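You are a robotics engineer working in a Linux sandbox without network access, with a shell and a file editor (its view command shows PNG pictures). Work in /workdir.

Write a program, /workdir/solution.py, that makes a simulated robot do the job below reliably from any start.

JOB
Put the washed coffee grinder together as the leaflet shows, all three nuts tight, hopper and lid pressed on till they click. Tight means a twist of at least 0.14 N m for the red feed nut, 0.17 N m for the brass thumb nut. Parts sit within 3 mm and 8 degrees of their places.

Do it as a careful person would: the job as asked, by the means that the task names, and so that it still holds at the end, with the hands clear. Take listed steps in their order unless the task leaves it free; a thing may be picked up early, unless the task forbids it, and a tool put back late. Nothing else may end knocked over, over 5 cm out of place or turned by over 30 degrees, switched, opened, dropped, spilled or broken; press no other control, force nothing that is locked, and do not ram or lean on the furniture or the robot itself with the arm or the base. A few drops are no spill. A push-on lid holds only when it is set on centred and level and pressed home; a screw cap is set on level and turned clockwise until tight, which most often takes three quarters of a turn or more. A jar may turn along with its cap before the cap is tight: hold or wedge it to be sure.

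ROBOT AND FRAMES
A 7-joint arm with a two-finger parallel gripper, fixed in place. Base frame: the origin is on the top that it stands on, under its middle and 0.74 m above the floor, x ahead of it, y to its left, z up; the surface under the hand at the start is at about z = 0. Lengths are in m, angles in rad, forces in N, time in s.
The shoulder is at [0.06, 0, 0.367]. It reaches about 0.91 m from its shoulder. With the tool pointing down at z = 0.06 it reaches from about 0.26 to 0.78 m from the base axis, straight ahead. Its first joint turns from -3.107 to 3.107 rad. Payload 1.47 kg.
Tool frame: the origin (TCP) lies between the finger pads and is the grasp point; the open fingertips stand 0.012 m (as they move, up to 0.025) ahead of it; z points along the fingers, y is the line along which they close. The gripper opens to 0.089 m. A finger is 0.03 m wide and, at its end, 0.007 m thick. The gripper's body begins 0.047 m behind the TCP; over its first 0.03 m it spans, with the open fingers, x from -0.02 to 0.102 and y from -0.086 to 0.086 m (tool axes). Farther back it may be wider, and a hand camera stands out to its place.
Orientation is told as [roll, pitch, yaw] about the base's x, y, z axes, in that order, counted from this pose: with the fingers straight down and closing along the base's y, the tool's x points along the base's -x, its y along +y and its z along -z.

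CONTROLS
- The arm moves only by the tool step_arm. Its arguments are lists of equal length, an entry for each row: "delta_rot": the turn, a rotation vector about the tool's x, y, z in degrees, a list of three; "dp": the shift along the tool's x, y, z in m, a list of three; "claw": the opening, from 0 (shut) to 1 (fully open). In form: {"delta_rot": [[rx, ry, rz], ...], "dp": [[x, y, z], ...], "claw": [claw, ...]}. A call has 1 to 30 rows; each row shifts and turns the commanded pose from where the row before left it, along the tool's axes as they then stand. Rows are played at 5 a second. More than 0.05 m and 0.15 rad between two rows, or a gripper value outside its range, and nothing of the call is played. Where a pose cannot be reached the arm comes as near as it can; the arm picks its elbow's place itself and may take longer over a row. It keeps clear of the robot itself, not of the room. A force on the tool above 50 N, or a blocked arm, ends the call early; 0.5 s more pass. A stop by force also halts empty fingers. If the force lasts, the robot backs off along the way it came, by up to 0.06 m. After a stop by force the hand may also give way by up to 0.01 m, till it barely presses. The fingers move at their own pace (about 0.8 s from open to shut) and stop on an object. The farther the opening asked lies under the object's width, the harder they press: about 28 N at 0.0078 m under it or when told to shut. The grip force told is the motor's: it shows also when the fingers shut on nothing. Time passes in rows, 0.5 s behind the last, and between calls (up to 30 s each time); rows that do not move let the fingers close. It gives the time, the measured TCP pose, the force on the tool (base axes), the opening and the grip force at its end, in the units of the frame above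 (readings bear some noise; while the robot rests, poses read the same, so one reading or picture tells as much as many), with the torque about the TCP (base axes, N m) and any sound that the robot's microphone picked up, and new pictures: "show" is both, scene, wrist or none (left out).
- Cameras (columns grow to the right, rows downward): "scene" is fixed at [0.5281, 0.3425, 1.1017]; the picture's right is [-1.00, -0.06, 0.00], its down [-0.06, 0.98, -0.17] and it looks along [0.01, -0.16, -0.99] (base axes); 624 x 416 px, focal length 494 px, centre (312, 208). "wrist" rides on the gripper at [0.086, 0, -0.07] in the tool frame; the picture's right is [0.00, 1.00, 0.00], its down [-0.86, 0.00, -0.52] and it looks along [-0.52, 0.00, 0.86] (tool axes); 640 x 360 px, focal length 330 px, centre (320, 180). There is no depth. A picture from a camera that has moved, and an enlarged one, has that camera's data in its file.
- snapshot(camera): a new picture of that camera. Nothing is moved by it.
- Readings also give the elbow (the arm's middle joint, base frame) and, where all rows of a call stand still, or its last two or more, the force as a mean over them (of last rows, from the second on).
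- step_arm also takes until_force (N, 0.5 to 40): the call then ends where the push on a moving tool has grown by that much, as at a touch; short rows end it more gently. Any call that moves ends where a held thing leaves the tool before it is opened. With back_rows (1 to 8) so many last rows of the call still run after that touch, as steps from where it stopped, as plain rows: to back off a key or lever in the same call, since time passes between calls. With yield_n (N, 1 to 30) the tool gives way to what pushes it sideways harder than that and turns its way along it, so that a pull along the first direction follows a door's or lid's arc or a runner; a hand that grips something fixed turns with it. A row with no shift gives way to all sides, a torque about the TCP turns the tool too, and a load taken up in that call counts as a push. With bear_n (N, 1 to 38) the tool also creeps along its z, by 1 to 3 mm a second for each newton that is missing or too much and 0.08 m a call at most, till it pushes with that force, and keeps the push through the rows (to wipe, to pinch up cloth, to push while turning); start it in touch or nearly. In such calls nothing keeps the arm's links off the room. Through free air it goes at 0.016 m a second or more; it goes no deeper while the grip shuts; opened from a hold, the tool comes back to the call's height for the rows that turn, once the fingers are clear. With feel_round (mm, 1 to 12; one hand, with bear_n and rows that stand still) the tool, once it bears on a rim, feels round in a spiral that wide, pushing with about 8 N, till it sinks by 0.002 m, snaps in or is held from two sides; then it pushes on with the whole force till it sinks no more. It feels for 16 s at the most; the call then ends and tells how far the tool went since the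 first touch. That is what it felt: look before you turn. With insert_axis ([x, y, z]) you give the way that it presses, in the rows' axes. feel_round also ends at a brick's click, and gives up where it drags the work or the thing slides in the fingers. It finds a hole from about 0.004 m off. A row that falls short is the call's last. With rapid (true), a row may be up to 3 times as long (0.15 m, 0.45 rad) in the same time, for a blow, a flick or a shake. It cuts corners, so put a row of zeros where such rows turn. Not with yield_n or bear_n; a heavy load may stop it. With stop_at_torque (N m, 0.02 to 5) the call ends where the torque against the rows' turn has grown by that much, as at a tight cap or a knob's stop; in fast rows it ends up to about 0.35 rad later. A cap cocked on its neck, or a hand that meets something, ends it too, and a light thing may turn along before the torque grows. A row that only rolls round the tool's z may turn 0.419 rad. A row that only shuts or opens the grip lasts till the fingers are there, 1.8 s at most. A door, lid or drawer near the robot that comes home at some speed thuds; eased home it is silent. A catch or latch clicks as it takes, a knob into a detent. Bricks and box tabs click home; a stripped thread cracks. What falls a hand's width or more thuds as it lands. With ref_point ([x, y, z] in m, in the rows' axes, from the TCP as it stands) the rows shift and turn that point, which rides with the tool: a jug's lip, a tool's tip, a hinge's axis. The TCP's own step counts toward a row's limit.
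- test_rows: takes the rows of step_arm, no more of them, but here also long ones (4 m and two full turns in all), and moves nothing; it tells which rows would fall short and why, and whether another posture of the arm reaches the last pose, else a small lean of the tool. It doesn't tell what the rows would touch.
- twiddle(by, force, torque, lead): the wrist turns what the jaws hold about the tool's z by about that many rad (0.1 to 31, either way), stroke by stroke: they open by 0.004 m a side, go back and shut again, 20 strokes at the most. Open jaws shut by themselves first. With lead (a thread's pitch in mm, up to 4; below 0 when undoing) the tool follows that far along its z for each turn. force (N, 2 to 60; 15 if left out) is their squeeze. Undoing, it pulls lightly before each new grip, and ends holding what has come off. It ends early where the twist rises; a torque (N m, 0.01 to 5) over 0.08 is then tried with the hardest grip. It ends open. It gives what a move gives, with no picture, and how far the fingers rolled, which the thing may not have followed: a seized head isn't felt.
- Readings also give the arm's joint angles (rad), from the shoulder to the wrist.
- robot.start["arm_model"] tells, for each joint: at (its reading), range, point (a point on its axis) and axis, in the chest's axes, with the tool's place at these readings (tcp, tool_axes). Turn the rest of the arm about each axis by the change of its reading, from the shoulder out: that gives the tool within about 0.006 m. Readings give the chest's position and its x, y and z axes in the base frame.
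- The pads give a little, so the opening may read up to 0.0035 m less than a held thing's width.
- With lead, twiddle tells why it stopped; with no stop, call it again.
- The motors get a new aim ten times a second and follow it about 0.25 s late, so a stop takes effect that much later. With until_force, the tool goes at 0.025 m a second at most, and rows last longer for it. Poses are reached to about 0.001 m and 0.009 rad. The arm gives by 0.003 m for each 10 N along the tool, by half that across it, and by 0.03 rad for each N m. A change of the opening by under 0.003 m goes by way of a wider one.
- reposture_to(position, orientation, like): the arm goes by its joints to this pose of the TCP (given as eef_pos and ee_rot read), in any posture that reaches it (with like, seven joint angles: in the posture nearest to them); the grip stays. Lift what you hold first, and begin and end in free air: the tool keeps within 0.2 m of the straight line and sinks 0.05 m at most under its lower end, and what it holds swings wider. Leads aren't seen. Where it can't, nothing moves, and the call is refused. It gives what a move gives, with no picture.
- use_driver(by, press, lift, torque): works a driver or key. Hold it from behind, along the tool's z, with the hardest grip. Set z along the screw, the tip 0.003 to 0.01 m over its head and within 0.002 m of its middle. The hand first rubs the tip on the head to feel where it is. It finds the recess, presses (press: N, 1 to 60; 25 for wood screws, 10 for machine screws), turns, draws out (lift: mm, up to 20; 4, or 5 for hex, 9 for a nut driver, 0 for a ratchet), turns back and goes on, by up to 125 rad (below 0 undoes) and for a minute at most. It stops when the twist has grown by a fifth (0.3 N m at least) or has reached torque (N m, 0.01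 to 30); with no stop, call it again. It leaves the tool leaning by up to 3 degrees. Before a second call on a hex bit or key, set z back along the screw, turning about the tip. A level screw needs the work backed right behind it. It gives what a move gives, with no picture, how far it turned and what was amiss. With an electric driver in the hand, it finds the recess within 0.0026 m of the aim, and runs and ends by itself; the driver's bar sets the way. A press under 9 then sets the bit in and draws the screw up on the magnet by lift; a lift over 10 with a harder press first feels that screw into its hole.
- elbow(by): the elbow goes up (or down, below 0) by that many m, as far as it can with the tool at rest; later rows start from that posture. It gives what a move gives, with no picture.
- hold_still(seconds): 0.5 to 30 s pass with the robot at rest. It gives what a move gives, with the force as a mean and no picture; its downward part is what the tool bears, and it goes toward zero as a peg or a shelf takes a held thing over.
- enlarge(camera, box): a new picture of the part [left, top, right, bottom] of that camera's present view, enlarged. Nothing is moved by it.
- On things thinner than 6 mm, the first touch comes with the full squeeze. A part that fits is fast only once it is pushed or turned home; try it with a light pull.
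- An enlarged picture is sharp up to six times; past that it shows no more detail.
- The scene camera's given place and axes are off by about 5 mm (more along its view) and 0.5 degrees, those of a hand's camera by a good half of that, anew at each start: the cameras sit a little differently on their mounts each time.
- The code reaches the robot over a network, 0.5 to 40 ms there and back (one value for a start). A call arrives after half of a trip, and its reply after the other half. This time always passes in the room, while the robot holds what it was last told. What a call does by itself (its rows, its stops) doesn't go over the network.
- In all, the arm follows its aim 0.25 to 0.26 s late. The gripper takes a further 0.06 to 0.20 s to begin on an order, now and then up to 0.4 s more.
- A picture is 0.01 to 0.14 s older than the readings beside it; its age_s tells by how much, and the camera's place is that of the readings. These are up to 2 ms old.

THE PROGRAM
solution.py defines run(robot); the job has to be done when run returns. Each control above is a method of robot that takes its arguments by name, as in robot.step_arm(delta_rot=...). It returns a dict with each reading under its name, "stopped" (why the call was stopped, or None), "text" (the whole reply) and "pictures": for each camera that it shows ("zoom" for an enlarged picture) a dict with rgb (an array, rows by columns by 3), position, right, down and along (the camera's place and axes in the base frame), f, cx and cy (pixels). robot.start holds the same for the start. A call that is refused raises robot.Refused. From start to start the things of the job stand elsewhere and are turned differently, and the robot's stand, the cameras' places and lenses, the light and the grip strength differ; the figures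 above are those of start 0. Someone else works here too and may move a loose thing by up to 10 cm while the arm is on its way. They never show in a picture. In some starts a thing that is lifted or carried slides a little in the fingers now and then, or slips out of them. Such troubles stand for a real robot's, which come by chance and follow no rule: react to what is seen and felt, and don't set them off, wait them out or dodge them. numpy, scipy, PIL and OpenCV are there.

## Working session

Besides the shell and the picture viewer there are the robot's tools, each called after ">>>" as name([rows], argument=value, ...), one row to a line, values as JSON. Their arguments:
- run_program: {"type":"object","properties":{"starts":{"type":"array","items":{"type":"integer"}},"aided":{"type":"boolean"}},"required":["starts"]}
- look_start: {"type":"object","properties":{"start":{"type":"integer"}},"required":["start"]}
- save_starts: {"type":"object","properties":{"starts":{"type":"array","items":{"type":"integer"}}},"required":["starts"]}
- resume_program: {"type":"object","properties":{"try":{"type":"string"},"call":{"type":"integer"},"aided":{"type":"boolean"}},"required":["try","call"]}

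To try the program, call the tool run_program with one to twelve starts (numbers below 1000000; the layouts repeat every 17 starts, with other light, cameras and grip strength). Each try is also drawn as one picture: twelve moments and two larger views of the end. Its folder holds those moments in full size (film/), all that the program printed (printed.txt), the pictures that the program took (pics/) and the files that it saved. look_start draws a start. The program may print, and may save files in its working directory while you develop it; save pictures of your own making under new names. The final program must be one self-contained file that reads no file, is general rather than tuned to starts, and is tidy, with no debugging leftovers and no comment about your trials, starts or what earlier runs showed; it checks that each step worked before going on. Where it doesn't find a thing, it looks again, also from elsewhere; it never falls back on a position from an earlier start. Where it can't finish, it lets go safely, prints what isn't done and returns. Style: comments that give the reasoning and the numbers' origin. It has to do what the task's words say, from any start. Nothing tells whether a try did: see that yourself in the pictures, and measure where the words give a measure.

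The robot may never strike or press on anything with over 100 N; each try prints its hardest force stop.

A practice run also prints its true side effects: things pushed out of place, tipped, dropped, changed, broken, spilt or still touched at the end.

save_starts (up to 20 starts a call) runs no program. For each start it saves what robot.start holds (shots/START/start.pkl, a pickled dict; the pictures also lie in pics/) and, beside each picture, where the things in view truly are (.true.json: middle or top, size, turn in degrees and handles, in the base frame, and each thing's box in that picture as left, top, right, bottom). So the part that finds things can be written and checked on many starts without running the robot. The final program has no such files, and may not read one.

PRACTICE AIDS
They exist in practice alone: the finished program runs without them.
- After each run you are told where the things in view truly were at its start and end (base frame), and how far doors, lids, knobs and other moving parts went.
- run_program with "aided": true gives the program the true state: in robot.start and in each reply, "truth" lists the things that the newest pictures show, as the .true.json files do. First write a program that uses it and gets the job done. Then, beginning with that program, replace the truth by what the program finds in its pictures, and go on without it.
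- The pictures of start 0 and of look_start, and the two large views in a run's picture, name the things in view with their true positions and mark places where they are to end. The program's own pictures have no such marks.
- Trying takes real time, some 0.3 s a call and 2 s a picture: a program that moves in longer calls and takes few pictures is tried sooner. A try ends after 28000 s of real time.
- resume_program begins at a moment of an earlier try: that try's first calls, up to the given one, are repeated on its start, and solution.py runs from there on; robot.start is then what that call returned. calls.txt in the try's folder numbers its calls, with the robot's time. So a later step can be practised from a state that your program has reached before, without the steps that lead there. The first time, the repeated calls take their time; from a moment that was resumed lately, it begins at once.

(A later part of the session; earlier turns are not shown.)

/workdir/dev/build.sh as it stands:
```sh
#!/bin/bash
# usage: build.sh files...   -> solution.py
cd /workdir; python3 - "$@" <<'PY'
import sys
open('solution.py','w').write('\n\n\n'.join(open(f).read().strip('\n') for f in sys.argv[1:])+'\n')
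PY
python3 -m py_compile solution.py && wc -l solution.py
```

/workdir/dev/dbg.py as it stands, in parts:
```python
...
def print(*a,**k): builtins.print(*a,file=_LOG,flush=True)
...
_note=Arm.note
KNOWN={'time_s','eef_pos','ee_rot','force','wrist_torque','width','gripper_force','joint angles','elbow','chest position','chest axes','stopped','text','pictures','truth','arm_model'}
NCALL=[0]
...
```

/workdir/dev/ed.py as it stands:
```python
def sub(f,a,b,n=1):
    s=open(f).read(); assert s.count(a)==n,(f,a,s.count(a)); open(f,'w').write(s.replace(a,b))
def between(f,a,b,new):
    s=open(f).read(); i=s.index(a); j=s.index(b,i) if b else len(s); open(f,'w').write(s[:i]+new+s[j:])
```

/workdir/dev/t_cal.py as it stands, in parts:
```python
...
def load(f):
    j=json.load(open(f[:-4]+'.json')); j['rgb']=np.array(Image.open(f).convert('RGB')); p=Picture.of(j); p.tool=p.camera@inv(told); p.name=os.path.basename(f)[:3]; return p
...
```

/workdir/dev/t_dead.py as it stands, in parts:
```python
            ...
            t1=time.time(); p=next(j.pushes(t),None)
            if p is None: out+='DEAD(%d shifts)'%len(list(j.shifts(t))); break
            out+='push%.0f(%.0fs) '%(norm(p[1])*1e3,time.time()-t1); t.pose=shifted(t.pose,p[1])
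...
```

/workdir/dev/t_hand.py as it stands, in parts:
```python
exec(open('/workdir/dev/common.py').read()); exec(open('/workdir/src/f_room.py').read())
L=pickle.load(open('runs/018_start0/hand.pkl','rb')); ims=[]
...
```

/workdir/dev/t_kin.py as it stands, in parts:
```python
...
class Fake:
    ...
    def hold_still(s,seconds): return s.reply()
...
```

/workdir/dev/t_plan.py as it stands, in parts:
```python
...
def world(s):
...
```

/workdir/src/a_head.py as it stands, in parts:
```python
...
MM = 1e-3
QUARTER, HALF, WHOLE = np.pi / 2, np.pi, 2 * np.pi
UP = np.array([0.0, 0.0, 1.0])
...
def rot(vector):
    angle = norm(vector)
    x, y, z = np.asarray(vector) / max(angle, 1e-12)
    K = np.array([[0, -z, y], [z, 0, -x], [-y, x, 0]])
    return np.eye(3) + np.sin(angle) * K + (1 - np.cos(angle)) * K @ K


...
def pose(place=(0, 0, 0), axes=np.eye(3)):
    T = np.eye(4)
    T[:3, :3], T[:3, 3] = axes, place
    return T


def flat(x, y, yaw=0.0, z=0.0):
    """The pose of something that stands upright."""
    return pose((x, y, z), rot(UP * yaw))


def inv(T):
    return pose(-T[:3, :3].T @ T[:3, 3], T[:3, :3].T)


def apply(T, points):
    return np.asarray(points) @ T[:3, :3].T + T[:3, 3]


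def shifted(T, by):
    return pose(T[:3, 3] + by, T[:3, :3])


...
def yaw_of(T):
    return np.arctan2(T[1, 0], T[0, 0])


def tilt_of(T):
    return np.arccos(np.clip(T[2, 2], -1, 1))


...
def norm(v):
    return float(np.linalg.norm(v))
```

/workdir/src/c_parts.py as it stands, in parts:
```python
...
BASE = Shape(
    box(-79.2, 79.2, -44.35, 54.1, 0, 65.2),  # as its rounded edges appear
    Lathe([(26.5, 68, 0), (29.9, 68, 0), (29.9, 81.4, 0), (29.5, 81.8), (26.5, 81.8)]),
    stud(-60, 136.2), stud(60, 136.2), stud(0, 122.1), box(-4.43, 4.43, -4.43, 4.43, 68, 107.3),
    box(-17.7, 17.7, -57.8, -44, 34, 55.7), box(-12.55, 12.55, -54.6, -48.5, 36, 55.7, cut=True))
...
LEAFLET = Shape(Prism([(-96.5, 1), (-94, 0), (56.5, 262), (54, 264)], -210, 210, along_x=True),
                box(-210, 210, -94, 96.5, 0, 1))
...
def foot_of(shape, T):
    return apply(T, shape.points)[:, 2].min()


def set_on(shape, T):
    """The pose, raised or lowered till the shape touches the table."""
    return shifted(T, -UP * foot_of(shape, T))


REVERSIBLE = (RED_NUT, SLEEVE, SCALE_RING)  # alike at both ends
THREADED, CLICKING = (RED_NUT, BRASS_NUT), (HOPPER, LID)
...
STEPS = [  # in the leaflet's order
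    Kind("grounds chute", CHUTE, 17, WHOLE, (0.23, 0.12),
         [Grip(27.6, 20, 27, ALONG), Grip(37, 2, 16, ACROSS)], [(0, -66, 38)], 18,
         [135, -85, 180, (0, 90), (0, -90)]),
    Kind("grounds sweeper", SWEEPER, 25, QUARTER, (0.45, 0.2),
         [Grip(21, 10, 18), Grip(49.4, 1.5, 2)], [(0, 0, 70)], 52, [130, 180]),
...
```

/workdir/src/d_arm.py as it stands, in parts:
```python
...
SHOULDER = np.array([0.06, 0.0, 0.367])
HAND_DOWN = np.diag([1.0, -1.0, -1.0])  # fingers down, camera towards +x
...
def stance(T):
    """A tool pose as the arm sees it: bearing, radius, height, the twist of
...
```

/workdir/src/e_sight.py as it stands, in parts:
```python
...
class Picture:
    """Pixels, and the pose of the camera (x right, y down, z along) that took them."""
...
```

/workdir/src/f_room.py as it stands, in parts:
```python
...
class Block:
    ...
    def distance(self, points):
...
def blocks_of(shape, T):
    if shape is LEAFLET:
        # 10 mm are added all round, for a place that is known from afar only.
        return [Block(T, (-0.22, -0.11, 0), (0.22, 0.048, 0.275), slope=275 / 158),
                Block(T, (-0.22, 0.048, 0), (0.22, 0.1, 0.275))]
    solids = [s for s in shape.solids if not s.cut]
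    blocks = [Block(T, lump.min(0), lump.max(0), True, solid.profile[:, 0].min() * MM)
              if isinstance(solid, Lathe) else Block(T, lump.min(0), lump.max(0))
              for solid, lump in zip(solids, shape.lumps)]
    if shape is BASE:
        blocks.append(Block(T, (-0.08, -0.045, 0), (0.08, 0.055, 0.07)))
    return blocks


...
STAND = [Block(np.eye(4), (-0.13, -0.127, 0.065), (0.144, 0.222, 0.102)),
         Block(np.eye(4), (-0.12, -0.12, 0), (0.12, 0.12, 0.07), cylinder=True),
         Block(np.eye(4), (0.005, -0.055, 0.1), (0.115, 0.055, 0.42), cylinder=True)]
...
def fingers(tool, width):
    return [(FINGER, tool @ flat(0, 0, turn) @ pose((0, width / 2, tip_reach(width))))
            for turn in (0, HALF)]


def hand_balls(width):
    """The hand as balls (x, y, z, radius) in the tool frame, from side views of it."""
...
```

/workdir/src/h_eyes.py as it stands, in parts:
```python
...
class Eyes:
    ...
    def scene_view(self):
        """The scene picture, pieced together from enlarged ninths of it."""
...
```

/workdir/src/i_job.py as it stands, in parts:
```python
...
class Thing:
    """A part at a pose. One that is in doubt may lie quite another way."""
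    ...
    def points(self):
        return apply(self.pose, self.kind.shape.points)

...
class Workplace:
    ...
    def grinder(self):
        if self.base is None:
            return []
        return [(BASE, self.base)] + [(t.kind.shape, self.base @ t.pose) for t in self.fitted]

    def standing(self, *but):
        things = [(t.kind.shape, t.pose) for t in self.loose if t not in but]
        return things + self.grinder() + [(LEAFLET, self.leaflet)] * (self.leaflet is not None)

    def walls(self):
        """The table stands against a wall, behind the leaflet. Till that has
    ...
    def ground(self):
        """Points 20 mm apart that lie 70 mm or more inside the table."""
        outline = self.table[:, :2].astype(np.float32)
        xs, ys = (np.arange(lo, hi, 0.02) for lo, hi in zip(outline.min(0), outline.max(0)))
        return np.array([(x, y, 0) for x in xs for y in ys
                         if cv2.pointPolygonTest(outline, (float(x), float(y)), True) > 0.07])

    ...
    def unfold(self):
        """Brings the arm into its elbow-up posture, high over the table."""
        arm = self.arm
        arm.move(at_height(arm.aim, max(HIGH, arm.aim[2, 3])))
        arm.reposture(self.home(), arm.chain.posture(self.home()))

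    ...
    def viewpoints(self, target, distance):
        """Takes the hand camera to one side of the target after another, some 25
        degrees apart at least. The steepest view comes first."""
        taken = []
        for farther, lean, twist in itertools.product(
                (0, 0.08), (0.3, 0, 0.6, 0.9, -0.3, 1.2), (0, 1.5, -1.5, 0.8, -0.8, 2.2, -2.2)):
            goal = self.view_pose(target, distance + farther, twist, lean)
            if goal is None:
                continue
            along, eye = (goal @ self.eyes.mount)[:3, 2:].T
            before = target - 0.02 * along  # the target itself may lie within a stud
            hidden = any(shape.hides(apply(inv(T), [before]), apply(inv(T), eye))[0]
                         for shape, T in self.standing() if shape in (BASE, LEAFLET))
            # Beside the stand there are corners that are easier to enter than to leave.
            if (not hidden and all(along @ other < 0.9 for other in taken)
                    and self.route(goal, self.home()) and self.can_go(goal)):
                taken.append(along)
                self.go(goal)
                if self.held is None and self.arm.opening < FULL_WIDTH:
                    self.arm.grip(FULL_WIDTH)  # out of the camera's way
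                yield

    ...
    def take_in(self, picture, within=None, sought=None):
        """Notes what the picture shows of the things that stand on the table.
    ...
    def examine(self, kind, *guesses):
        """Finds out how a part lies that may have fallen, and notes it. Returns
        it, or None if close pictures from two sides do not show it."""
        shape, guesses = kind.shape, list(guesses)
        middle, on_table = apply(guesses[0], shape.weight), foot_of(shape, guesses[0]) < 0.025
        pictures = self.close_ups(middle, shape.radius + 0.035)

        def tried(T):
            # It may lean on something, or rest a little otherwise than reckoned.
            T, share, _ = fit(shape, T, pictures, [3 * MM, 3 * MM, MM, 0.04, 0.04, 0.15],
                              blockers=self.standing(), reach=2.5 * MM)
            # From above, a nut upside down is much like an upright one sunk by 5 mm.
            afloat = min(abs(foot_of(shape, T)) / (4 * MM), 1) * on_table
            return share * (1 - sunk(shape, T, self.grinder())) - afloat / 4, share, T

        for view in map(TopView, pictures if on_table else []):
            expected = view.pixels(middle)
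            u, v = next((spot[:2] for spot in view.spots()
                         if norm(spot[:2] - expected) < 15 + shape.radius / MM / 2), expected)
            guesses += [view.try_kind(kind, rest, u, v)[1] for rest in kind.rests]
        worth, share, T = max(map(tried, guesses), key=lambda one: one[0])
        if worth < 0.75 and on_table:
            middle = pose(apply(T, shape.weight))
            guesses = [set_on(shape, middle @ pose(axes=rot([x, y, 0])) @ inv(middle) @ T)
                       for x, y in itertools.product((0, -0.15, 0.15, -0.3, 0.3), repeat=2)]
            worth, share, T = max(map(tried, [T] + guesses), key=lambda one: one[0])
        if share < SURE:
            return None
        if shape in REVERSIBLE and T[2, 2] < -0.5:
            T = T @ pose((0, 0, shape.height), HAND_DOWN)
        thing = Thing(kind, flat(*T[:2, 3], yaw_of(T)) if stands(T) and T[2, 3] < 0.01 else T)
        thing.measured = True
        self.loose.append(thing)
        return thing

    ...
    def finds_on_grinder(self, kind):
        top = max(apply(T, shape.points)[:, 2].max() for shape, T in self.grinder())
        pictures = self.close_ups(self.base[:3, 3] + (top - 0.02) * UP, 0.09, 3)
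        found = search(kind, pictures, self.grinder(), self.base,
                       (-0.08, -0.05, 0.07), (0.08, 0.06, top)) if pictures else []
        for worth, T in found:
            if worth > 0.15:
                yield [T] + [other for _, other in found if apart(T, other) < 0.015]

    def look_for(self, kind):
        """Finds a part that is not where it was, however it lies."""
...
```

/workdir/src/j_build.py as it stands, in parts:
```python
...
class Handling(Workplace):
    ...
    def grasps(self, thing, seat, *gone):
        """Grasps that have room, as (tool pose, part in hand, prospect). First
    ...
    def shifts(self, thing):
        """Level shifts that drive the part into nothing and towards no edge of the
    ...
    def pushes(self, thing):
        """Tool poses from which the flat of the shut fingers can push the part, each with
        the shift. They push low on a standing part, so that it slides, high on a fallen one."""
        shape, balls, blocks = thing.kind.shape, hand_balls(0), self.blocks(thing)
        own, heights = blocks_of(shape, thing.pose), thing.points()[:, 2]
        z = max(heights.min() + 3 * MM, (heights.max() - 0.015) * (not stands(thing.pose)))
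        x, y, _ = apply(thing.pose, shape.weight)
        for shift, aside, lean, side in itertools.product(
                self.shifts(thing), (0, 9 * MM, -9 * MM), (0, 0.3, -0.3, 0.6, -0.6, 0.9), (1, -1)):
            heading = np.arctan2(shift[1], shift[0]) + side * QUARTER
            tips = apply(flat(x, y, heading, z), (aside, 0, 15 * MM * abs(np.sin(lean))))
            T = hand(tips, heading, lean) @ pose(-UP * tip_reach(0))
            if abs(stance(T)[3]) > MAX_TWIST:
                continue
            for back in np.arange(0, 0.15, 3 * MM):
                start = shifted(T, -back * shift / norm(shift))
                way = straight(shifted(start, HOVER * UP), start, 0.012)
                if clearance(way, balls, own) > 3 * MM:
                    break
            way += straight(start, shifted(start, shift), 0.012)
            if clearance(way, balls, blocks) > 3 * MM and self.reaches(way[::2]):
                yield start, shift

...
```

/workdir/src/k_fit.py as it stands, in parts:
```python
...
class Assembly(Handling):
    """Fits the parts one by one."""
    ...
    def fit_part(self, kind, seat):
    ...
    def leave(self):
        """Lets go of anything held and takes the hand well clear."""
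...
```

```bash
cd /workdir; cp -r src old/src_042; cat > /tmp/e.py <<'EOF'
exec(open('/workdir/dev/ed.py').read())
f='/workdir/src/c_parts.py'
sub(f,'''def set_on(shape, T):
    """The pose, raised or lowered till the shape touches the table."""
    return shifted(T, -UP * foot_of(shape, T))


''','''def set_on(shape, T, level=0.0):
    """The pose, raised or lowered till the shape touches that level."""
    return shifted(T, UP * (level - foot_of(shape, T)))


def upended(shape, T):
    return T @ pose((0, 0, shape.height), rot([HALF, 0, 0]))


DECK = 70 * MM  # the top of the base's body
''')
f='/workdir/src/f_room.py'
sub(f,'(0.08, 0.055, 0.07)','(0.08, 0.055, DECK)')
f='/workdir/src/i_job.py'
sub(f,'''        middle, on_table = apply(guesses[0], shape.weight), foot_of(shape, guesses[0]) < 0.025
''','''        middle, foot = apply(guesses[0], shape.weight), foot_of(shape, guesses[0])
        on_table, on_deck = foot < 0.025, abs(foot - DECK) < 8 * MM
''')
sub(f,'''            afloat = min(abs(foot_of(shape, T)) / (4 * MM), 1) * on_table
''','''            gap = (foot_of(shape, T) - DECK * on_deck) * (on_table or on_deck)
            afloat = min(abs(gap) / (4 * MM), 1)
''')
sub(f,'''        for view in map(TopView, pictures if on_table else []):
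''','''        if on_deck:
            guesses += [set_on(shape, T, DECK) for T in (guesses[0], upended(shape, guesses[0]))]
        for view in map(TopView, pictures if on_table else []):
''')
sub(f,'T = T @ pose((0, 0, shape.height), HAND_DOWN)','T = upended(shape, T)')
sub(f,'(-0.08, -0.05, 0.07)','(-0.08, -0.05, DECK)')
EOF
python3 /tmp/e.py; cat dev/common.py | head -30; cat > dev/t_deck.py <<'EOF'
import sys,glob; _argv=sys.argv[1:]; __name__='lib'
exec(open('/workdir/dev/t_plan.py').read())
K={k.name:k for k in STEPS}; j=world(0)
for f in sorted(glob.glob('/workdir/runs/0*/drop*.pkl'))[int(_argv[0])::2]:
    d=pickle.load(open(f,'rb')); kind=K[d['kind']]
    tr=[(apply(inv(d['base']),t['centre']),t.get('tilt')) for t in d['truth']]; tr=[t for t in tr if .06<t[0][2]<.095 and norm(t[0][:2])>.01]
    if not tr: continue
    j.base=d['base']; j.fitted=[Thing(K[n],T) for n,T in d['fitted']]; j.loose=[]; j.leaflet=None; P=[]
    for p in d['pics']:
        q=Picture(p['rgb'],p['camera'],p['f'],p['centre']); q.hidden=p['hidden']; q.in_front=fingers(p['tool'],p['width']); P.append(q)
    j.close_ups=lambda t,r,c=2:P[:c]
    t=None
    for g in j.finds_on_grinder(kind):
        t=j.examine(kind,*g)
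        if t: break
    print(f[14:],kind.name,'truth',(tr[0][0]*1e3).round(),tr[0][1],'found',t and ((apply(inv(j.base)@t.pose,kind.shape.weight)*1e3).round(),round(np.degrees(tilt_of(t.pose))),'foot %.1f'%(foot_of(kind.shape,t.pose)*1e3)),flush=True)
EOF
export OMP_NUM_THREADS=1; (timeout 500 python3 dev/t_deck.py 0 > /tmp/k1.txt 2>&1 &  timeout 500 python3 dev/t_deck.py 1 > /tmp/k2.txt 2>&1; wait); cat /tmp/k1.txt /tmp/k2.txt | cut -c1-200
```

```text
import sys,pickle,json,glob,time,os
for f in ('a_head','b_shapes','c_parts','d_arm','e_sight','g_scan'): exec(open(f'/workdir/src/{f}.py').read())
from PIL import Image
np.set_printoptions(precision=3,suppress=True,linewidth=200,legacy="1.25")
def mosaic(s):
    L=pickle.load(open(f'/workdir/runs/008_start{s}/log.pkl','rb'))
    whole=pickle.load(open(f'/workdir/shots/{s}/start.pkl','rb'))['pictures']['scene']
    m=[p['rgb'].astype('f4') for p in L['mosaic']]
    for k in range(9):
        j,i=divmod(k,3); ref=cv2.resize(whole['rgb'],(1872,1248))[416*j:416*j+416,624*i:624*i+624]
        m[k]=m[k]*np.median((ref+1.)/(m[k]+1))
    rgb=np.clip(np.vstack([np.hstack(m[i:i+3]) for i in (0,3,6)]),0,255).astype('u1')
    P=Picture.of(whole); return Picture(rgb,P.camera,P.f*3,(P.centre+.5)*3-.5),[Picture.of(w[2]) for w in L['wrist']]
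def truth(s):
    T=json.load(open(f'/workdir/shots/{s}/pics/000_scene.true.json'))['things']
    ex={1:[('grounds chute',.209,.013,16),('brass thumb nut',.3,.02,147),('leaflet',.392,-.691,134)],7:[('spacer sleeve',.235,.06,4)],10:[('leaflet',.352,-.614,138)],11:[('leaflet',.455,-.656,136)],13:[('leaflet',.469,-.637,141)]}
    return [(t['name'],t['centre'][0],t['centre'][1],t['yaw']) for t in T]+ex.get(s,[])
def tile(ims,cols,out='/tmp/a.png',size=None):
    H=max(i.shape[0] for i in ims);W=max(i.shape[1] for i in ims)
    ims=[np.pad(i,((0,H-i.shape[0]),(0,W-i.shape[1]),(0,0))) for i in ims]
    while len(ims)%cols: ims.append(ims[0]*0)
    im=np.vstack([np.hstack(ims[i:i+cols]) for i in range(0,len(ims),cols)])
    if size: k=size/im.shape[1]; im=cv2.resize(im,None,fx=k,fy=k,interpolation=cv2.INTER_AREA)
    Image.fromarray(im).save(out)
def draw(pic,things,scale=1,gamma=0.75):
    im=cv2.resize(pic.rgb,None,fx=scale,fy=scale,interpolation=cv2.INTER_CUBIC); im=(255*(im/255.)**gamma).astype('u1')
    for shape,T,*bl in things:
        _,uv,_=pic.trace(T,unblocked_edges(shape,T,pic.eye,bl[0] if bl else []))
        for u in (uv+.5)*scale-.5: cv2.circle(im,(int(u[0]*16),int(u[1]*16)),12,(0,255,0),-1,cv2.LINE_AA,4)
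    return im
037_start5/drop01.pkl cone burr truth [-49.  22.  79.] 0 found (array([-49.,  23.,  78.]), 0, 'foot 70.4')
038_start0/drop02.pkl grounds sweeper truth [-44. -20.  84.] 141 found (array([-44., -21.,  87.]), 140, 'foot 69.9')
038_start12/drop02.pkl brass thumb nut truth [-60.  34.  78.] 0 found (array([-60.,  33.,  79.]), 1, 'foot 69.1')
038_start15/drop02.pkl grounds sweeper truth [-37.   6.  89.] 24 found (array([-35.,   5.,  86.]), 24, 'foot 70.4')
038_start6/drop01.pkl grounds chute truth [ 68. -34.  84.] 90 found (array([ 66., -31.,  84.]), 89, 'foot 69.8')
041_start11/drop01.pkl grounds chute truth [ 41. -21.  86.] 0 found (array([ 42., -18.,  84.]), 1, 'foot 69.5')
041_start11/drop03.pkl cone burr truth [18. 42. 84.] 23 found (array([17., 42., 83.]), 27, 'foot 69.1')
041_start3/drop02.pkl brass thumb nut truth [-60.  34.  78.] 180 found (array([-60.,  35.,  77.]), 177, 'foot 69.4')
041_start4/drop03.pkl brass thumb nut truth [-59.  36.  78.] 180 found (array([-59.,  36.,  77.]), 180, 'foot 70.1')
037_start1/drop02.pkl spacer sleeve truth [-67. -11.  80.] 0 found (array([-67., -11.,  80.]), 1, 'foot 69.6')
038_start0/drop01.pkl grounds chute truth [-43. -16.  86.] 0 found (array([-43., -14.,  85.]), 1, 'foot 70.1')
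038_start0/drop03.pkl cone burr truth [-44.  13.  79.] 180 found (array([-45.,  13.,  82.]), 179, 'foot 71.1')
041_start9/drop01.pkl cone burr truth [-32.  19.  87.] 39 found (array([-31.,  18.,  86.]), 40, 'foot 70.2')
```

```bash
cd /workdir; for s in 9 11 4 14 3; do echo == $s; grep -m1 "mount" runs/041_start$s/log.txt | cut -c1-200; grep -m1 "   wall \[" runs/041_start$s/log.txt; grep -n "^DROP\|^fitted\|^[a-z].*: \|recover" runs/041_start$s/log.txt | cut -c1-110 | awk '/DROP/{n=0} {if(n<3 || /fitted/)print; n++}' | tail -7; done
```

```text
== 9
   fit3 guess_mount share 0.91 delta [12.94 12.52  3.4 ] r[-0.    0.    0.02] 
   wall [(135.0, 0.229)] leaflet 0.96 [ 404.12 -517.75   -0.  ] r[  0.     0.   134.19]
47:DROP 1 cone burr [ 5.14 31.32] {'[-32.  19.  87.] tilt 39'}
48:cone burr: dropped
49:   recover t210 wall 161 #159 p [ 430.3 -155.   232.1] err [-0.31  0.64  0.11] w 88.6 F [0.6 0.1 0.4] tw -0
136:fitted: cone burr
142:DROP 2 red feed nut [-0.32 -2.44] {'[ 179. -335.   11.] tilt 90'}
151:red feed nut: it is not to be seen on its seat
152:   recover t2053 wall 2393 #1558 p [ 371.  -110.3  225.9] err [-0.14 -0.21  0.39] w 88.9 F [0.5 0.5 0. ] t
== 11
   fit4 guess_mount share 0.84 delta [12.75 11.81 -2.89] r[-0.    0.   -0.35] 
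   wall [(135.5, 0.288)] leaflet 0.70 [ 456.71 -660.09    0.  ] r[ -0.    -0.   135.78]
96:DROP 4 red feed nut [3.69 0.72] {'[ -0.   0. 125.] tilt 0'}
98:red feed nut: fell into place
99:   recover t770 wall 711 #637 p [ 486.4 -355.3  228.1] err [-0.25 -0.62  0.12] w 88.6 F [ 0.8 -0.8  0. ] tw
104:fitted: red feed nut
110:DROP 5 spacer sleeve [-10.15   6.7 ] {'[-70. 146.   9.] tilt 90', '[ 165. -302.   10.] tilt 0'}
118:spacer sleeve: it is not to be seen on its seat
119:   recover t1019 wall 896 #720 p [ 498.9 -317.6  222.2] err [ 0.1 -0.1  0. ] w 88.3 F [ 0.5  0.1 -0.8] tw 
== 4
   fit3 guess_mount share 0.95 delta [13.12 13.12  4.56] r[-0.    0.   -0.31] 
   wall [(134.7, 0.228)] leaflet 0.89 [ 380.27 -502.35    0.  ] r[ -0.     0.   132.13]
229:fitted: throat plate
246:DROP 2 brass thumb nut [-23.69 -14.15] {'[-128.   33.    8.] tilt 0', '[411.  86.   8.] tilt 0'}
257:brass thumb nut: it is not to be seen on its seat
258:   recover t1311 wall 1158 #949 p [ 359.9 -138.8  240.5] err [1.06 0.01 0.08] w 88.5 F [ 0.5 -0.6 -0.4] tw
267:DROP 3 brass thumb nut [-5.58 -2.59] {'[-59.  36.  78.] tilt 180', '[411.  85.   8.] tilt 0'}
278:brass thumb nut: it is not to be seen on its seat
279:   recover t1445 wall 1265 #1054 p [ 358.1 -138.7  240.7] err [-0.53 -0.16  0.28] w 88.6 F [1.3 0.4 0.7] t
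== 14
   fit4 guess_mount share 0.95 delta [12.08 12.89 -3.09] r[-0.    0.   -0.14] 
   wall [(134.7, 0.334)] leaflet 0.67 [ 361.57 -614.27   -0.  ] r[ -0.    -0.   130.82]
139:DROP 1 throat plate [-20.65  16.05] {'[-10. 150.  11.] tilt 180'}
147:throat plate: it is not to be seen on its seat
148:   recover t688 wall 559 #442 p [ 413.2 -287.5  253. ] err [ 0.17  0.65 -0.02] w 89.0 F [-0.3  0.3  0.7] t
174:fitted: throat plate
181:DROP 2 brass thumb nut [ 3.59 12.2 ] {'[ 50. 218.   8.] tilt 0', '[110. 269.   8.] tilt 0'}
189:brass thumb nut: it is not to be seen on its seat
190:   recover t925 wall 728 #616 p [ 352.2 -332.7  234.3] err [-1.24 -0.13 -0.3 ] w 88.5 F [ 0.2 -0.1 -0.1] t
== 3
   fit3 guess_mount share 0.60 delta [10.41  8.45  2.79] r[-0.   -0.   -0.02] 
   wall [(180.0, 0.276)] leaflet 0.87 [ 667.97 -120.9     0.  ] r[ -0.   -0.  169.9]
361:DROP 4 orange scale ring [-13.27   3.15] {'[-78. 103.   7.] tilt 0'}
385:orange scale ring: it is not to be seen on its seat
386:   recover t1738 wall 1741 #1021 p [401.5 331.4 252.1] err [ 0.  -0.1  0. ] w 88.7 F [-0.3 -0.2  0. ] tw 1
433:fitted: orange scale ring
469:DROP 5 bean hopper [-16.74 -20.12] {'[-241.  230.   28.] tilt 90'}
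493:bean hopper: it is not to be seen on its seat
494:   recover t1896 wall 1907 #1148 p [400.8 332.9 285. ] err [-0.31 -0.1   0.07] w 88.8 F [-0.3 -0.5  0.4] t
```

```bash
cd /workdir; cat > dev/t_roll.py <<'EOF'
"""parts that rolled against something: grasp or pushes?  t_roll.py seed where layouts"""
import sys; _argv=sys.argv[1:]; __name__='lib'
exec(open('/workdir/dev/t_plan.py').read())
rng=np.random.default_rng(int(_argv[0])); K={k.name:k for k in STEPS}
for s in map(int,_argv[2:]):
    j=world(s); all_=list(j.loose)
    for where in _argv[1].split(','):
        kind=K[rng.choice(['spacer sleeve','spacer sleeve','red feed nut','brass thumb nut','bean hopper'])]; i=STEPS.index(kind)
        j.fitted=[Thing(k,seat) for k in STEPS[:i] for seat in k.seats]; j.loose=[t for t in all_ if STEPS.index(t.kind)>i]
        rest=set_on(kind.shape,pose(axes=rot([0,QUARTER,0])))
        for _ in range(300):
            if where=='leaflet':
                F=j.leaflet@flat(rng.uniform(-.2,.2),-.2); hit=lambda P:((lambda p:p[:,1]+.0965-p[:,2]*.5722)(apply(inv(j.leaflet),P))).max()>0
            elif where=='wall':
                W=j.walls()[0]; F=flat(0,0,yaw_of(W.frame))@flat(rng.uniform(-.8,.8),W.distance(np.zeros((1,3)))[0]-.08); hit=lambda P:W.distance(P).min()<=0
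            elif where=='base':
                F=j.base@flat(0,0,QUARTER*rng.integers(4))@flat(rng.uniform(-.04,.04),-.16); B=blocks_of(BASE,j.base); hit=lambda P:min(b.distance(P).min() for b in B)<=0
            else:
                F=flat(0,0,rng.uniform(0,HALF))@flat(0,-.2); hit=lambda P:STAND[1].distance(P).min()<=0
            for y in np.arange(0,.2,.001):
                t=Thing(kind,F@flat(0,y)@rest)
                if hit(t.points()[::3]): break
            c=t.pose[:2,3]; P=t.points()[::5]
            if np.linalg.norm(j.ground()[:,:2]-c,axis=1).min()>.1 or norm(c-SHOULDER[:2])>.8: continue
            if where=='wall' and (norm(c)<.3 or min(b.distance(P).min() for b in blocks_of(LEAFLET,j.leaflet))<.02): continue
            if all(b.distance(P).min()>0 for o in j.loose for b in blocks_of(o.kind.shape,o.pose)): break
        else: continue
        j.loose.append(t); out=''; t0=time.time(); p0=c.copy(); T=t.pose
        for k in range(4):
            if next(j.grasps(t,kind.seats[0]),None): out+='grasp'; break
            t1=time.time(); p=next(j.pushes(t),None)
            if p is None: out+='DEAD(%d shifts)'%len(list(j.shifts(t))); break
            out+='push%s lean %.1f(%.0fs) '%((F[:3,:3].T@p[1]*1e3)[:2].round(),stance(p[0])[5],time.time()-t1); t.pose=shifted(t.pose,p[1])
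        print(s,where,kind.name,p0,'r%.2f'%norm(p0-SHOULDER[:2]),((inv(j.leaflet)@T)[:2,3]*1e3).round(),out,'%.0fs'%(time.time()-t0),flush=True)
EOF
export OMP_NUM_THREADS=1; (timeout 400 python3 dev/t_roll.py 1 leaflet,wall,base,stand 0 1 2 3 4 5 > /tmp/k1.txt 2>&1 &  timeout 400 python3 dev/t_roll.py 2 leaflet,wall,base,stand 7 8 9 11 13 16 > /tmp/k2.txt 2>&1; wait); cat /tmp/k1.txt /tmp/k2.txt | sort -k2,2 -s | cut -c1-200
```

```text
0 base bean hopper [0.405 0.185] r0.39 [ 299. -420.] push[-78. -19.] lean 0.9(3s) grasp 4s
1 base spacer sleeve [ 0.326 -0.327] r0.42 [ 308. -206.] DEAD(24 shifts) 5s
2 base brass thumb nut [ 0.403 -0.286] r0.45 [297. -50.] DEAD(22 shifts) 7s
3 base brass thumb nut [0.441 0.406] r0.56 [ 318. -480.] push[-40.   0.] lean -0.3(1s) push[-80.   0.] lean -0.3(0s) grasp 4s
4 base red feed nut [ 0.374 -0.176] r0.36 [ 248. -210.] push[80.  1.] lean -0.3(2s) grasp 3s
5 base spacer sleeve [ 0.417 -0.209] r0.41 [ 293. -225.] DEAD(22 shifts) 5s
7 base spacer sleeve [ 0.314 -0.397] r0.47 [ 284. -219.] DEAD(22 shifts) 6s
8 base brass thumb nut [ 0.335 -0.213] r0.35 [ 263. -172.] push[40.  1.] lean -0.3(3s) DEAD(18 shifts) 9s
9 base spacer sleeve [ 0.392 -0.209] r0.39 [ 242. -202.] DEAD(21 shifts) 5s
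11 base red feed nut [ 0.363 -0.244] r0.39 [ 352. -233.] push[-80.   1.] lean 0.6(1s) grasp 2s
13 base red feed nut [ 0.475 -0.107] r0.43 [ 329. -416.] push[-39.  -9.] lean 0.9(4s) push[-78. -18.] lean 0.9(1s) grasp 7s
16 base brass thumb nut [0.594 0.103] r0.54 [ 155. -325.] push[-80.   4.] lean -0.3(4s) grasp 6s
0 leaflet red feed nut [ 0.546 -0.125] r0.50 [ 180. -102.] push[-79. -15.] lean 0.9(1s) push[ 33. -22.] lean 0.9(1s) push[-36. -18.] lean 0.0(0s) grasp 4s
1 leaflet brass thumb nut [ 0.386 -0.536] r0.63 [ 115. -103.] push[ 78. -19.] lean 0.9(2s) push[-69. -41.] lean 0.3(0s) grasp 4s
2 leaflet spacer sleeve [ 0.591 -0.53 ] r0.75 [  -6. -101.] DEAD(25 shifts) 4s
3 leaflet red feed nut [ 0.64  -0.013] r0.58 [  49. -102.] push[40. -3.] lean 0.9(2s) push[-79. -14.] lean 0.9(2s) push[40. -3.] lean 0.6(2s) push[ 75. -27.] lean 0.6(1s)  9s
4 leaflet bean hopper [ 0.375 -0.325] r0.45 [ 136. -112.] push[-76. -25.] lean 0.3(3s) push[-36. -71.] lean 0.6(0s) grasp 5s
5 leaflet brass thumb nut [ 0.447 -0.418] r0.57 [ 121. -103.] DEAD(22 shifts) 6s
7 leaflet bean hopper [ 0.364 -0.582] r0.66 [ 126. -112.] push[ 76. -26.] lean 0.6(3s) grasp 4s
8 leaflet spacer sleeve [ 0.55  -0.502] r0.70 [ -90. -101.] DEAD(24 shifts) 4s
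9 leaflet spacer sleeve [ 0.357 -0.32 ] r0.44 [ 187. -101.] DEAD(26 shifts) 6s
11 leaflet bean hopper [ 0.411 -0.458] r0.58 [ 170. -112.] push[-70. -39.] lean 0.3(1s) push[39. 10.] lean 0.0(0s) push[-39. -10.] lean 0.3(0s) push[-41. -69.] lean 0.0(0s)  5s
13 leaflet red feed nut [ 0.488 -0.521] r0.67 [  58. -102.] push[-40.  -6.] lean 0.9(3s) push[-37. -16.] lean 0.9(3s) push[-24. -32.] lean 0.9(2s) grasp 9s
16 leaflet bean hopper [ 0.593 -0.111] r0.54 [ 157. -112.] push[-57. -56.] lean 0.9(1s) grasp 2s
0 stand bean hopper [0.142 0.017] r0.08 [ 573. -272.] DEAD(26 shifts) 6s
1 stand red feed nut [ 0.095 -0.088] r0.10 [ 640. -205.] DEAD(27 shifts) 5s
2 stand red feed nut [ 0.046 -0.121] r0.12 [610. 188.] DEAD(26 shifts) 5s
3 stand brass thumb nut [0.126 0.038] r0.08 [564. -63.] DEAD(24 shifts) 4s
4 stand brass thumb nut [ 0.075 -0.109] r0.11 [498. -33.] DEAD(24 shifts) 5s
5 stand bean hopper [0.054 0.132] r0.13 [ 790. -197.] DEAD(14 shifts) 3s
7 stand bean hopper [ 0.025 -0.141] r0.15 [ 671. -224.] push[ 79. -14.] lean -0.6(4s) push[ 79. -14.] lean -0.6(2s) grasp 8s
8 stand red feed nut [ 0.126 -0.031] r0.07 [ 540. -167.] DEAD(27 shifts) 5s
9 stand brass thumb nut [0.086 0.101] r0.10 [ 678. -197.] DEAD(24 shifts) 4s
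11 stand spacer sleeve [0.108 0.069] r0.08 [ 753. -280.] DEAD(16 shifts) 3s
13 stand red feed nut [ 0.128 -0.025] r0.07 [ 650. -261.] DEAD(26 shifts) 5s
16 stand red feed nut [ 0.04  -0.124] r0.13 [ 710. -100.] DEAD(22 shifts) 4s
0 wall red feed nut [ 0.303 -0.349] r0.43 [439. 105.] DEAD(26 shifts) 5s
1 wall spacer sleeve [ 0.168 -0.661] r0.67 [177. 140.] DEAD(13 shifts) 3s
2 wall brass thumb nut [ 0.07 -0.44] r0.44 [318. 317.] push[ 38. -11.] lean 0.9(3s) push[-70. -39.] lean 0.9(1s) push[-57. -56.] lean 0.6(0s) grasp 6s
3 wall red feed nut [ 0.7   -0.263] r0.69 [-53. 134.] DEAD(7 shifts) 2s
4 wall spacer sleeve [ 0.245 -0.55 ] r0.58 [ 56. 136.] DEAD(11 shifts) 3s
5 wall spacer sleeve [ 0.29  -0.658] r0.70 [ 55. 177.] DEAD(22 shifts) 4s
7 wall spacer sleeve [ 0.172 -0.748] r0.76 [162. 139.] DEAD(11 shifts) 2s
8 wall spacer sleeve [ 0.239 -0.553] r0.58 [106. 145.] DEAD(15 shifts) 3s
9 wall brass thumb nut [ 0.201 -0.506] r0.53 [161. 140.] DEAD(13 shifts) 3s
11 wall spacer sleeve [ 0.25  -0.643] r0.67 [157. 133.] DEAD(11 shifts) 2s
13 wall bean hopper [-0.079 -0.289] r0.32 [644.  75.] DEAD(24 shifts) 6s
16 wall red feed nut [ 0.257 -0.319] r0.37 [494.  96.] DEAD(26 shifts) 4s
```

```bash
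cd /workdir; cat > /tmp/e.py <<'EOF'
exec(open('/workdir/dev/ed.py').read())
f='/workdir/src/i_job.py'
sub(f,'''        things = [(t.kind.shape, t.pose) for t in self.loose if t not in but]
        return things + self.grinder() + [(LEAFLET, self.leaflet)] * (self.leaflet is not None)
''','''        things = [(t.kind.shape, t.pose) for t in self.loose if t not in but] + self.grinder()
        if self.leaflet is not None and LEAFLET not in but:
            things.append((LEAFLET, self.leaflet))
        return things
''')
f='/workdir/src/j_build.py'
sub(f,'''        shape, balls, blocks = thing.kind.shape, hand_balls(0), self.blocks(thing)
        own, heights''','''        shape, balls = thing.kind.shape, hand_balls(0)
        # The fingers go by feel here, so they do without the margin before the leaflet.
        blocks = self.blocks(thing, LEAFLET) + blocks_of(LEAFLET, self.leaflet @ flat(0, 0.01))
        own, heights''')
sub(f,'''        for shift, aside, lean, side in itertools.product(
                self.shifts(thing), (0, 9 * MM, -9 * MM), (0, 0.3, -0.3, 0.6, -0.6, 0.9), (1, -1)):
''','''        for shift, aside, lean, side in itertools.product(
                self.shifts(thing), (0, 9, -9, 15, -15), (0, 0.3, -0.3, 0.6, -0.6, 0.9), (1, -1)):
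''')
sub(f,'(aside, 0, 15 * MM * abs(np.sin(lean)))','(aside * MM, 0, 15 * MM * abs(np.sin(lean)))')
EOF
python3 /tmp/e.py; export OMP_NUM_THREADS=1; (timeout 400 python3 dev/t_roll.py 1 leaflet,wall,base,base 0 1 2 3 4 5 > /tmp/k1.txt 2>&1 &  timeout 400 python3 dev/t_roll.py 2 leaflet,wall,base,leaflet 7 8 9 11 13 16 > /tmp/k2.txt 2>&1; wait); cat /tmp/k1.txt /tmp/k2.txt | sort -k2,2 -s | cut -c1-200
```

```text
0 base bean hopper [0.405 0.185] r0.39 [ 299. -420.] push[-70. -39.] lean -0.6(2s) grasp 3s
0 base bean hopper [ 0.374 -0.032] r0.32 [ 345. -207.] push[ 77. -22.] lean 0.9(1s) grasp 2s
1 base spacer sleeve [ 0.326 -0.327] r0.42 [ 308. -206.] push[ 61. -51.] lean 0.9(1s) grasp 2s
1 base red feed nut [ 0.353 -0.361] r0.47 [ 264. -201.] push[ 31. -26.] lean 0.9(6s) grasp 6s
2 base brass thumb nut [ 0.403 -0.286] r0.45 [297. -50.] push[-18. -36.] lean 0.9(6s) DEAD(21 shifts) 15s
2 base red feed nut [ 0.316 -0.2  ] r0.33 [414. -13.] DEAD(24 shifts) 9s
3 base red feed nut [0.349 0.32 ] r0.43 [ 394. -379.] push[ 35. -20.] lean 0.9(2s) push[-10. -39.] lean 0.6(1s) push[-39.  10.] lean 0.0(0s) push[ 20. -35.] lean -0.6(0s)  6s
3 base spacer sleeve [0.375 0.36 ] r0.48 [ 375. -423.] push[ 57. -57.] lean 0.9(1s) push[  0. -40.] lean 0.9(0s) grasp 3s
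4 base bean hopper [ 0.406 -0.063] r0.35 [ 310. -310.] push[-69. -41.] lean 0.0(7s) push[  1. -80.] lean 0.0(0s) grasp 11s
4 base spacer sleeve [ 0.283 -0.134] r0.26 [ 340. -171.] push[-40.  -1.] lean -0.6(6s) push[-38. -11.] lean -0.6(5s) DEAD(26 shifts) 22s
5 base spacer sleeve [ 0.316 -0.23 ] r0.34 [ 347. -137.] DEAD(25 shifts) 9s
5 base brass thumb nut [ 0.33 -0.21] r0.34 [ 352. -161.] DEAD(26 shifts) 11s
7 base spacer sleeve [ 0.314 -0.397] r0.47 [ 284. -219.] push[80.  1.] lean 0.0(2s) grasp 3s
8 base spacer sleeve [ 0.377 -0.099] r0.33 [ 308. -284.] push[-80.  -3.] lean -0.6(1s) grasp 2s
9 base red feed nut [ 0.303 -0.122] r0.27 [ 367. -199.] DEAD(24 shifts) 8s
11 base brass thumb nut [ 0.5   -0.373] r0.58 [ 165. -235.] push[-78. -19.] lean -0.3(4s) grasp 6s
13 base brass thumb nut [ 0.366 -0.131] r0.33 [ 398. -328.] DEAD(26 shifts) 11s
16 base spacer sleeve [0.514 0.058] r0.46 [ 236. -281.] push[ 34. -22.] lean 0.9(4s) push[ 67. -44.] lean -0.6(1s) grasp 6s
0 leaflet red feed nut [ 0.546 -0.125] r0.50 [ 180. -102.] push[-72. -35.] lean 0.9(1s) push[  8. -39.] lean -0.3(1s) grasp 3s
1 leaflet bean hopper [ 0.392 -0.53 ] r0.63 [ 115. -112.] push[-56. -58.] lean 0.6(2s) grasp 3s
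2 leaflet spacer sleeve [ 0.591 -0.53 ] r0.75 [  -6. -101.] push[-27. -29.] lean 0.9(3s) push[ -9. -39.] lean 0.6(4s) grasp 8s
3 leaflet red feed nut [ 0.58  -0.002] r0.52 [ 111. -102.] push[-46. -66.] lean 0.9(0s) grasp 1s
4 leaflet spacer sleeve [ 0.456 -0.431] r0.58 [   4. -101.] push[-27. -30.] lean 0.9(1s) push[40.  2.] lean 0.0(1s) push[-34. -22.] lean 0.3(0s) grasp 3s
5 leaflet bean hopper [ 0.498 -0.459] r0.63 [  56. -112.] push[ 35. -19.] lean -0.3(3s) push[-38. -70.] lean 0.3(0s) grasp 5s
7 leaflet bean hopper [ 0.364 -0.582] r0.66 [ 126. -112.] push[ 66. -45.] lean -0.3(3s) grasp 3s
7 leaflet bean hopper [ 0.412 -0.623] r0.72 [  63. -112.] push[80. -6.] lean 0.3(3s) push[-45. -66.] lean 0.6(1s) grasp 5s
8 leaflet spacer sleeve [ 0.465 -0.425] r0.59 [  25. -101.] push[ 76. -25.] lean 0.9(3s) push[-36. -18.] lean 0.3(1s) grasp 5s
8 leaflet spacer sleeve [ 0.367 -0.337] r0.46 [ 156. -101.] DEAD(23 shifts) 7s
9 leaflet bean hopper [ 0.545 -0.499] r0.70 [ -73. -112.] push[ 70. -39.] lean 0.0(1s) grasp 2s
9 leaflet red feed nut [ 0.438 -0.402] r0.55 [  72. -102.] push[-69. -41.] lean 0.9(1s) grasp 1s
11 leaflet bean hopper [ 0.432 -0.478] r0.61 [ 140. -112.] push[ 34. -21.] lean 0.6(2s) push[70. 39.] lean 0.3(0s) grasp 4s
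11 leaflet red feed nut [ 0.468 -0.527] r0.67 [  81. -102.] push[ 77. -22.] lean -0.3(1s) push[-35. -19.] lean 0.3(0s) grasp 3s
13 leaflet red feed nut [ 0.41  -0.458] r0.58 [ 159. -102.] push[ 65. -47.] lean 0.9(2s) grasp 2s
13 leaflet spacer sleeve [ 0.561 -0.582] r0.77 [ -37. -101.] push[-62. -50.] lean 0.9(4s) grasp 5s
16 leaflet brass thumb nut [ 0.709 -0.119] r0.66 [  42. -103.] push[ 77. -21.] lean -0.6(2s) push[ 40. -69.] lean -0.3(0s) grasp 3s
16 leaflet red feed nut [ 0.749 -0.12 ] r0.70 [   2. -102.] push[80. -0.] lean -0.3(2s) push[ 69. -40.] lean -0.6(2s) grasp 4s
0 wall red feed nut [ 0.303 -0.349] r0.43 [439. 105.] push[-69. -40.] lean 0.9(2s) push[-20. -35.] lean 0.6(1s) grasp 4s
1 wall spacer sleeve [ 0.168 -0.661] r0.67 [177. 140.] DEAD(13 shifts) 4s
2 wall spacer sleeve [ 0.067 -0.443] r0.44 [317. 321.] push[-40.   1.] lean 0.9(5s) push[-57. -56.] lean 0.9(1s) push[-70. -39.] lean 0.6(1s) grasp 9s
3 wall brass thumb nut [ 0.7   -0.261] r0.69 [-53. 132.] DEAD(4 shifts) 2s
4 wall bean hopper [ 0.117 -0.392] r0.40 [259. 125.] push[-40.  -0.] lean -0.6(2s) DEAD(12 shifts) 8s
5 wall spacer sleeve [ 0.211 -0.58 ] r0.60 [165. 180.] DEAD(23 shifts) 5s
7 wall spacer sleeve [ 0.172 -0.748] r0.76 [162. 139.] DEAD(11 shifts) 3s
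8 wall spacer sleeve [ 0.197 -0.511] r0.53 [166. 142.] DEAD(14 shifts) 4s
9 wall brass thumb nut [ 0.292 -0.597] r0.64 [ 33. 138.] DEAD(10 shifts) 3s
11 wall red feed nut [-0.014 -0.381] r0.39 [528. 128.] DEAD(21 shifts) 5s
13 wall red feed nut [-0.067 -0.326] r0.35 [612.  96.] DEAD(26 shifts) 7s
16 wall spacer sleeve [ 0.078 -0.321] r0.32 [673.  97.] DEAD(20 shifts) 5s
```

```bash
cd /workdir; for s in 11 4; do grep "base .*mount\|base now" runs/041_start$s/log.txt | sed -n '1p;$p'; done; sed -n '720p' runs/041_start11/calls.txt; sed -n '1054p' runs/041_start4/calls.txt; grep -n " 1019\.\| 1018\." runs/041_start11/calls.txt; grep -n " 144[45]\." runs/041_start4/calls.txt; grep "^fitted" runs/041_start4/log.txt | wc -l; grep "^fitted" runs/041_start11/log.txt | wc -l; sed -n 119,135p runs/041_start11/log.txt | cut -c1-170
```

```text
   base [ 430.11 -308.59    0.  ] r[  0.     0.   151.21] mount [ 0.72  3.17 -1.14] r[ 0.01  0.03 -0.11] [ 4.96 -9.68 -0.  ]
   base now [ 429.83 -308.99    0.  ] r[  0.     0.   151.23]
   base [337.48 -92.8    0.  ] r[ -0.     0.   103.76] mount [ 0.63 -3.97  2.97] r[-0.13 -0.01  0.09] [ 1.58  9.65 -0.  ]
   base now [337.53 -92.91  -0.  ] r[ -0.     0.   103.69]
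720 1018.6 s enlarge
1054 1445.0 s enlarge
719:719 1018.6 s hold_still
720:720 1018.6 s enlarge
1053:1053 1445.0 s hold_still
1054:1054 1445.0 s enlarge
9
4
   recover t1019 wall 896 #720 p [ 498.9 -317.6  222.2] err [ 0.1 -0.1  0. ] w 88.3 F [ 0.5  0.1 -0.8] tw 1.5 lean 0.0 q7 -1.4
   examined fit55 spacer sleeve  2 pics [ 420.32 -470.05    8.84] on base [-69. 146.] tilt 90 foot -0.1 t1063
spacer sleeve: the hand cannot get at it
   recover t1063 wall 974 #765 p [ 441.3 -457.5  117.3] err [-0.21 -0.96 -0.24] w 88.3 F [ 1.1  0.3 -0.9] tw 1.5 lean 0.0 q7 -1.2
   swung to -0.25: -0.23 room 142 err [ 0.  -0.2  0.2]
   swung to 0.75: 0.71 room 115 err [0.23 0.03 0.09]
   swung to -0.75: -0.74 room 145 err [-0.48  0.15 -0.01]
   examined fit56 spacer sleeve  2 pics [ 420.37 -470.2     8.7 ] on base [-69. 146.] tilt 90 foot -0.2 t1121
spacer sleeve: the hand cannot get at it
   recover t1121 wall 1045 #805 p [ 442.9 -456.7  117.9] err [ 1.33 -0.01  0.36] w 88.3 F [-0.7  0.6  0. ] tw 1.5 lean 0.0 q7 -1.5
   swung to 0.75: 0.70 room 116 err [-0.12 -0.15 -0.51]
   swung to -0.75: -0.75 room 149 err [ 0.1 -0.7  0.3]
   examined fit57 spacer sleeve  2 pics [ 420.34 -470.08    8.92] on base [-69. 146.] tilt 90 foot -0.1 t1178
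spacer sleeve: the hand cannot get at it
   recover t1178 wall 1111 #844 p [ 440.6 -455.2  118.8] err [ 0.1 -0.1  0.5] w 88.3 F [ 0.3  0.  -0.8] tw 1.5 lean 0.0 q7 -1.5
   swung to 0.75: 0.71 room 116 err [0.5 0.5 0.4]
   swung to -0.75: -0.74 room 144 err [ 0.1 -0.6  0.5]
```

```bash
cd /workdir; cat > /tmp/e.py <<'EOF'
exec(open('/workdir/dev/ed.py').read())
f='/workdir/src/i_job.py'
sub(f,'''                         for shape, T in self.standing() if shape in (BASE, LEAFLET))
''','''                         for shape, T in self.standing() if shape in (BASE, LEAFLET))
            hidden |= any(b.distance(np.linspace(before, eye)).min() == 0 for b in STAND)
''')
import pickle,numpy as np
M={}
for s in (11,4):
    st=pickle.load(open(f'/workdir/shots/{s}/start.pkl','rb'))
    M[s]={k:np.array(v).tolist() for k,v in st['arm_model'].items()}
open('/workdir/dev/x_resume.py','w').write('''
_MODELS=%r
_CASES={1018:(11,4,(429.83,-308.99,151.23),(0.72,3.17,-1.14,.01,.03,-.11),(4.96,-9.68),(456.71,-660.09,135.78),(.42,-.47,0)),
        1445:(4,9,(337.48,-92.8,103.76),(0.63,-3.97,2.97,-.13,-.01,.09),(1.58,9.65),(380.27,-502.35,132.13),None)}
def run(robot):
    r=robot.hold_still(seconds=.5); s,n,b,m,e,l,lost=_CASES[min(_CASES,key=lambda t:abs(t-r['time_s']))]
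    class W:
        start={**r,'pictures':robot.snapshot(camera='wrist')['pictures'],'arm_model':_MODELS[s]}
        def __getattr__(s,n): return getattr(robot,n)
    job=Assembly(W()); steps=[(kind,seat) for kind in STEPS for seat in kind.seats]
    job.fitted=[Thing(k,T) for k,T in steps[:n]]; job.base=flat(b[0]*MM,b[1]*MM,np.radians(b[2])); job.leaflet=flat(l[0]*MM,l[1]*MM,np.radians(l[2])); job.leaflet_score=1
    job.eyes.mount=job.eyes.told@pose(np.array(m[:3])*MM,rot(np.radians(m[3:]))); job.eyes.scene_error=np.r_[e,0]*MM
    job.unfold(); job.take_in(job.eyes.scene_view()); kind=steps[n][0]
    print([t.kind.name for t in job.loose])
    if lost: job.lost[kind]=np.array(lost)
    else:
        job.finds_on_table=lambda k:[]; job.look_for(kind); del job.finds_on_table; job.lost[kind]=job.base[:3,3]
    try:
        for st_ in steps[n:n+2]: job.fit_part(*st_); print('fitted',st_[0].name)
    except Trouble as t: print(t)
    job.leave()
ATTEMPTS=4
'''%M)
EOF
python3 /tmp/e.py; dev/build.sh src/*.py dev/dbg.py dev/x_resume.py
```

```text
2677 solution.py
```

>>> resume_program(try="041_start11", call=719)

```text
start 11: the program ran to its end; ended at 1304 s after 347 calls; force stops 1, the hardest at 50 N; side effects: none; picture: runs/043_start11/film.png
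truly, at the start (base frame, m): grinder base middle [0.431, -0.307, 0.068], turned 151.0 degrees; grounds sweeper middle [0.813, -0.355, 0.01], turned 101.0 degrees; cone burr middle [0.487, -0.178, 0.009], turned -141.0 degrees; spacer sleeve middle [0.431, 0.035, 0.01], turned 21.0 degrees; spacer sleeve middle [0.36, -0.165, 0.01], turned -71.0 degrees; burr carrier middle [0.697, -0.463, 0.017], turned 102.0 degrees; ring burr middle [0.725, -0.271, 0.011], turned -67.0 degrees; throat plate middle [0.597, -0.209, 0.011], turned 56.0 degrees; orange scale ring middle [0.263, -0.193, 0.007], turned 5.0 degrees; grounds chute middle [0.182, -0.084, 0.016], turned 84.0 degrees; red feed nut middle [0.524, -0.437, 0.01], turned -160.0 degrees; brass thumb nut middle [0.439, -0.053, 0.008], turned 111.0 degrees; brass thumb nut middle [0.311, 0.15, 0.008], turned -24.0 degrees; bean hopper middle [0.363, -0.029, 0.034], turned 29.0 degrees; grinder lid middle [0.326, 0.056, 0.013], turned 28.0 degrees
truly, at the end (base frame, m): grinder base middle [0.431, -0.307, 0.068], turned 151.0 degrees; grounds sweeper middle [0.813, -0.355, 0.01], turned 101.0 degrees; cone burr middle [0.464, -0.346, 0.083], turned -38.0 degrees; spacer sleeve middle [0.431, 0.035, 0.01], turned 21.0 degrees; spacer sleeve middle [0.489, -0.156, 0.01], turned -94.0 degrees; burr carrier middle [0.697, -0.463, 0.017], turned 102.0 degrees; ring burr middle [0.725, -0.271, 0.011], turned -67.0 degrees; throat plate middle [0.597, -0.209, 0.011], turned 56.0 degrees; orange scale ring middle [0.263, -0.193, 0.007], turned 5.0 degrees; grounds chute middle [0.474, -0.222, 0.016], turned 176.0 degrees; red feed nut middle [0.524, -0.437, 0.01], turned -160.0 degrees; brass thumb nut middle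 [0.439, -0.053, 0.008], turned 111.0 degrees; brass thumb nut middle [0.311, 0.15, 0.008], turned -24.0 degrees; bean hopper middle [0.363, -0.029, 0.034], turned 29.0 degrees; grinder lid middle [0.326, 0.056, 0.013], turned 28.0 degrees
```

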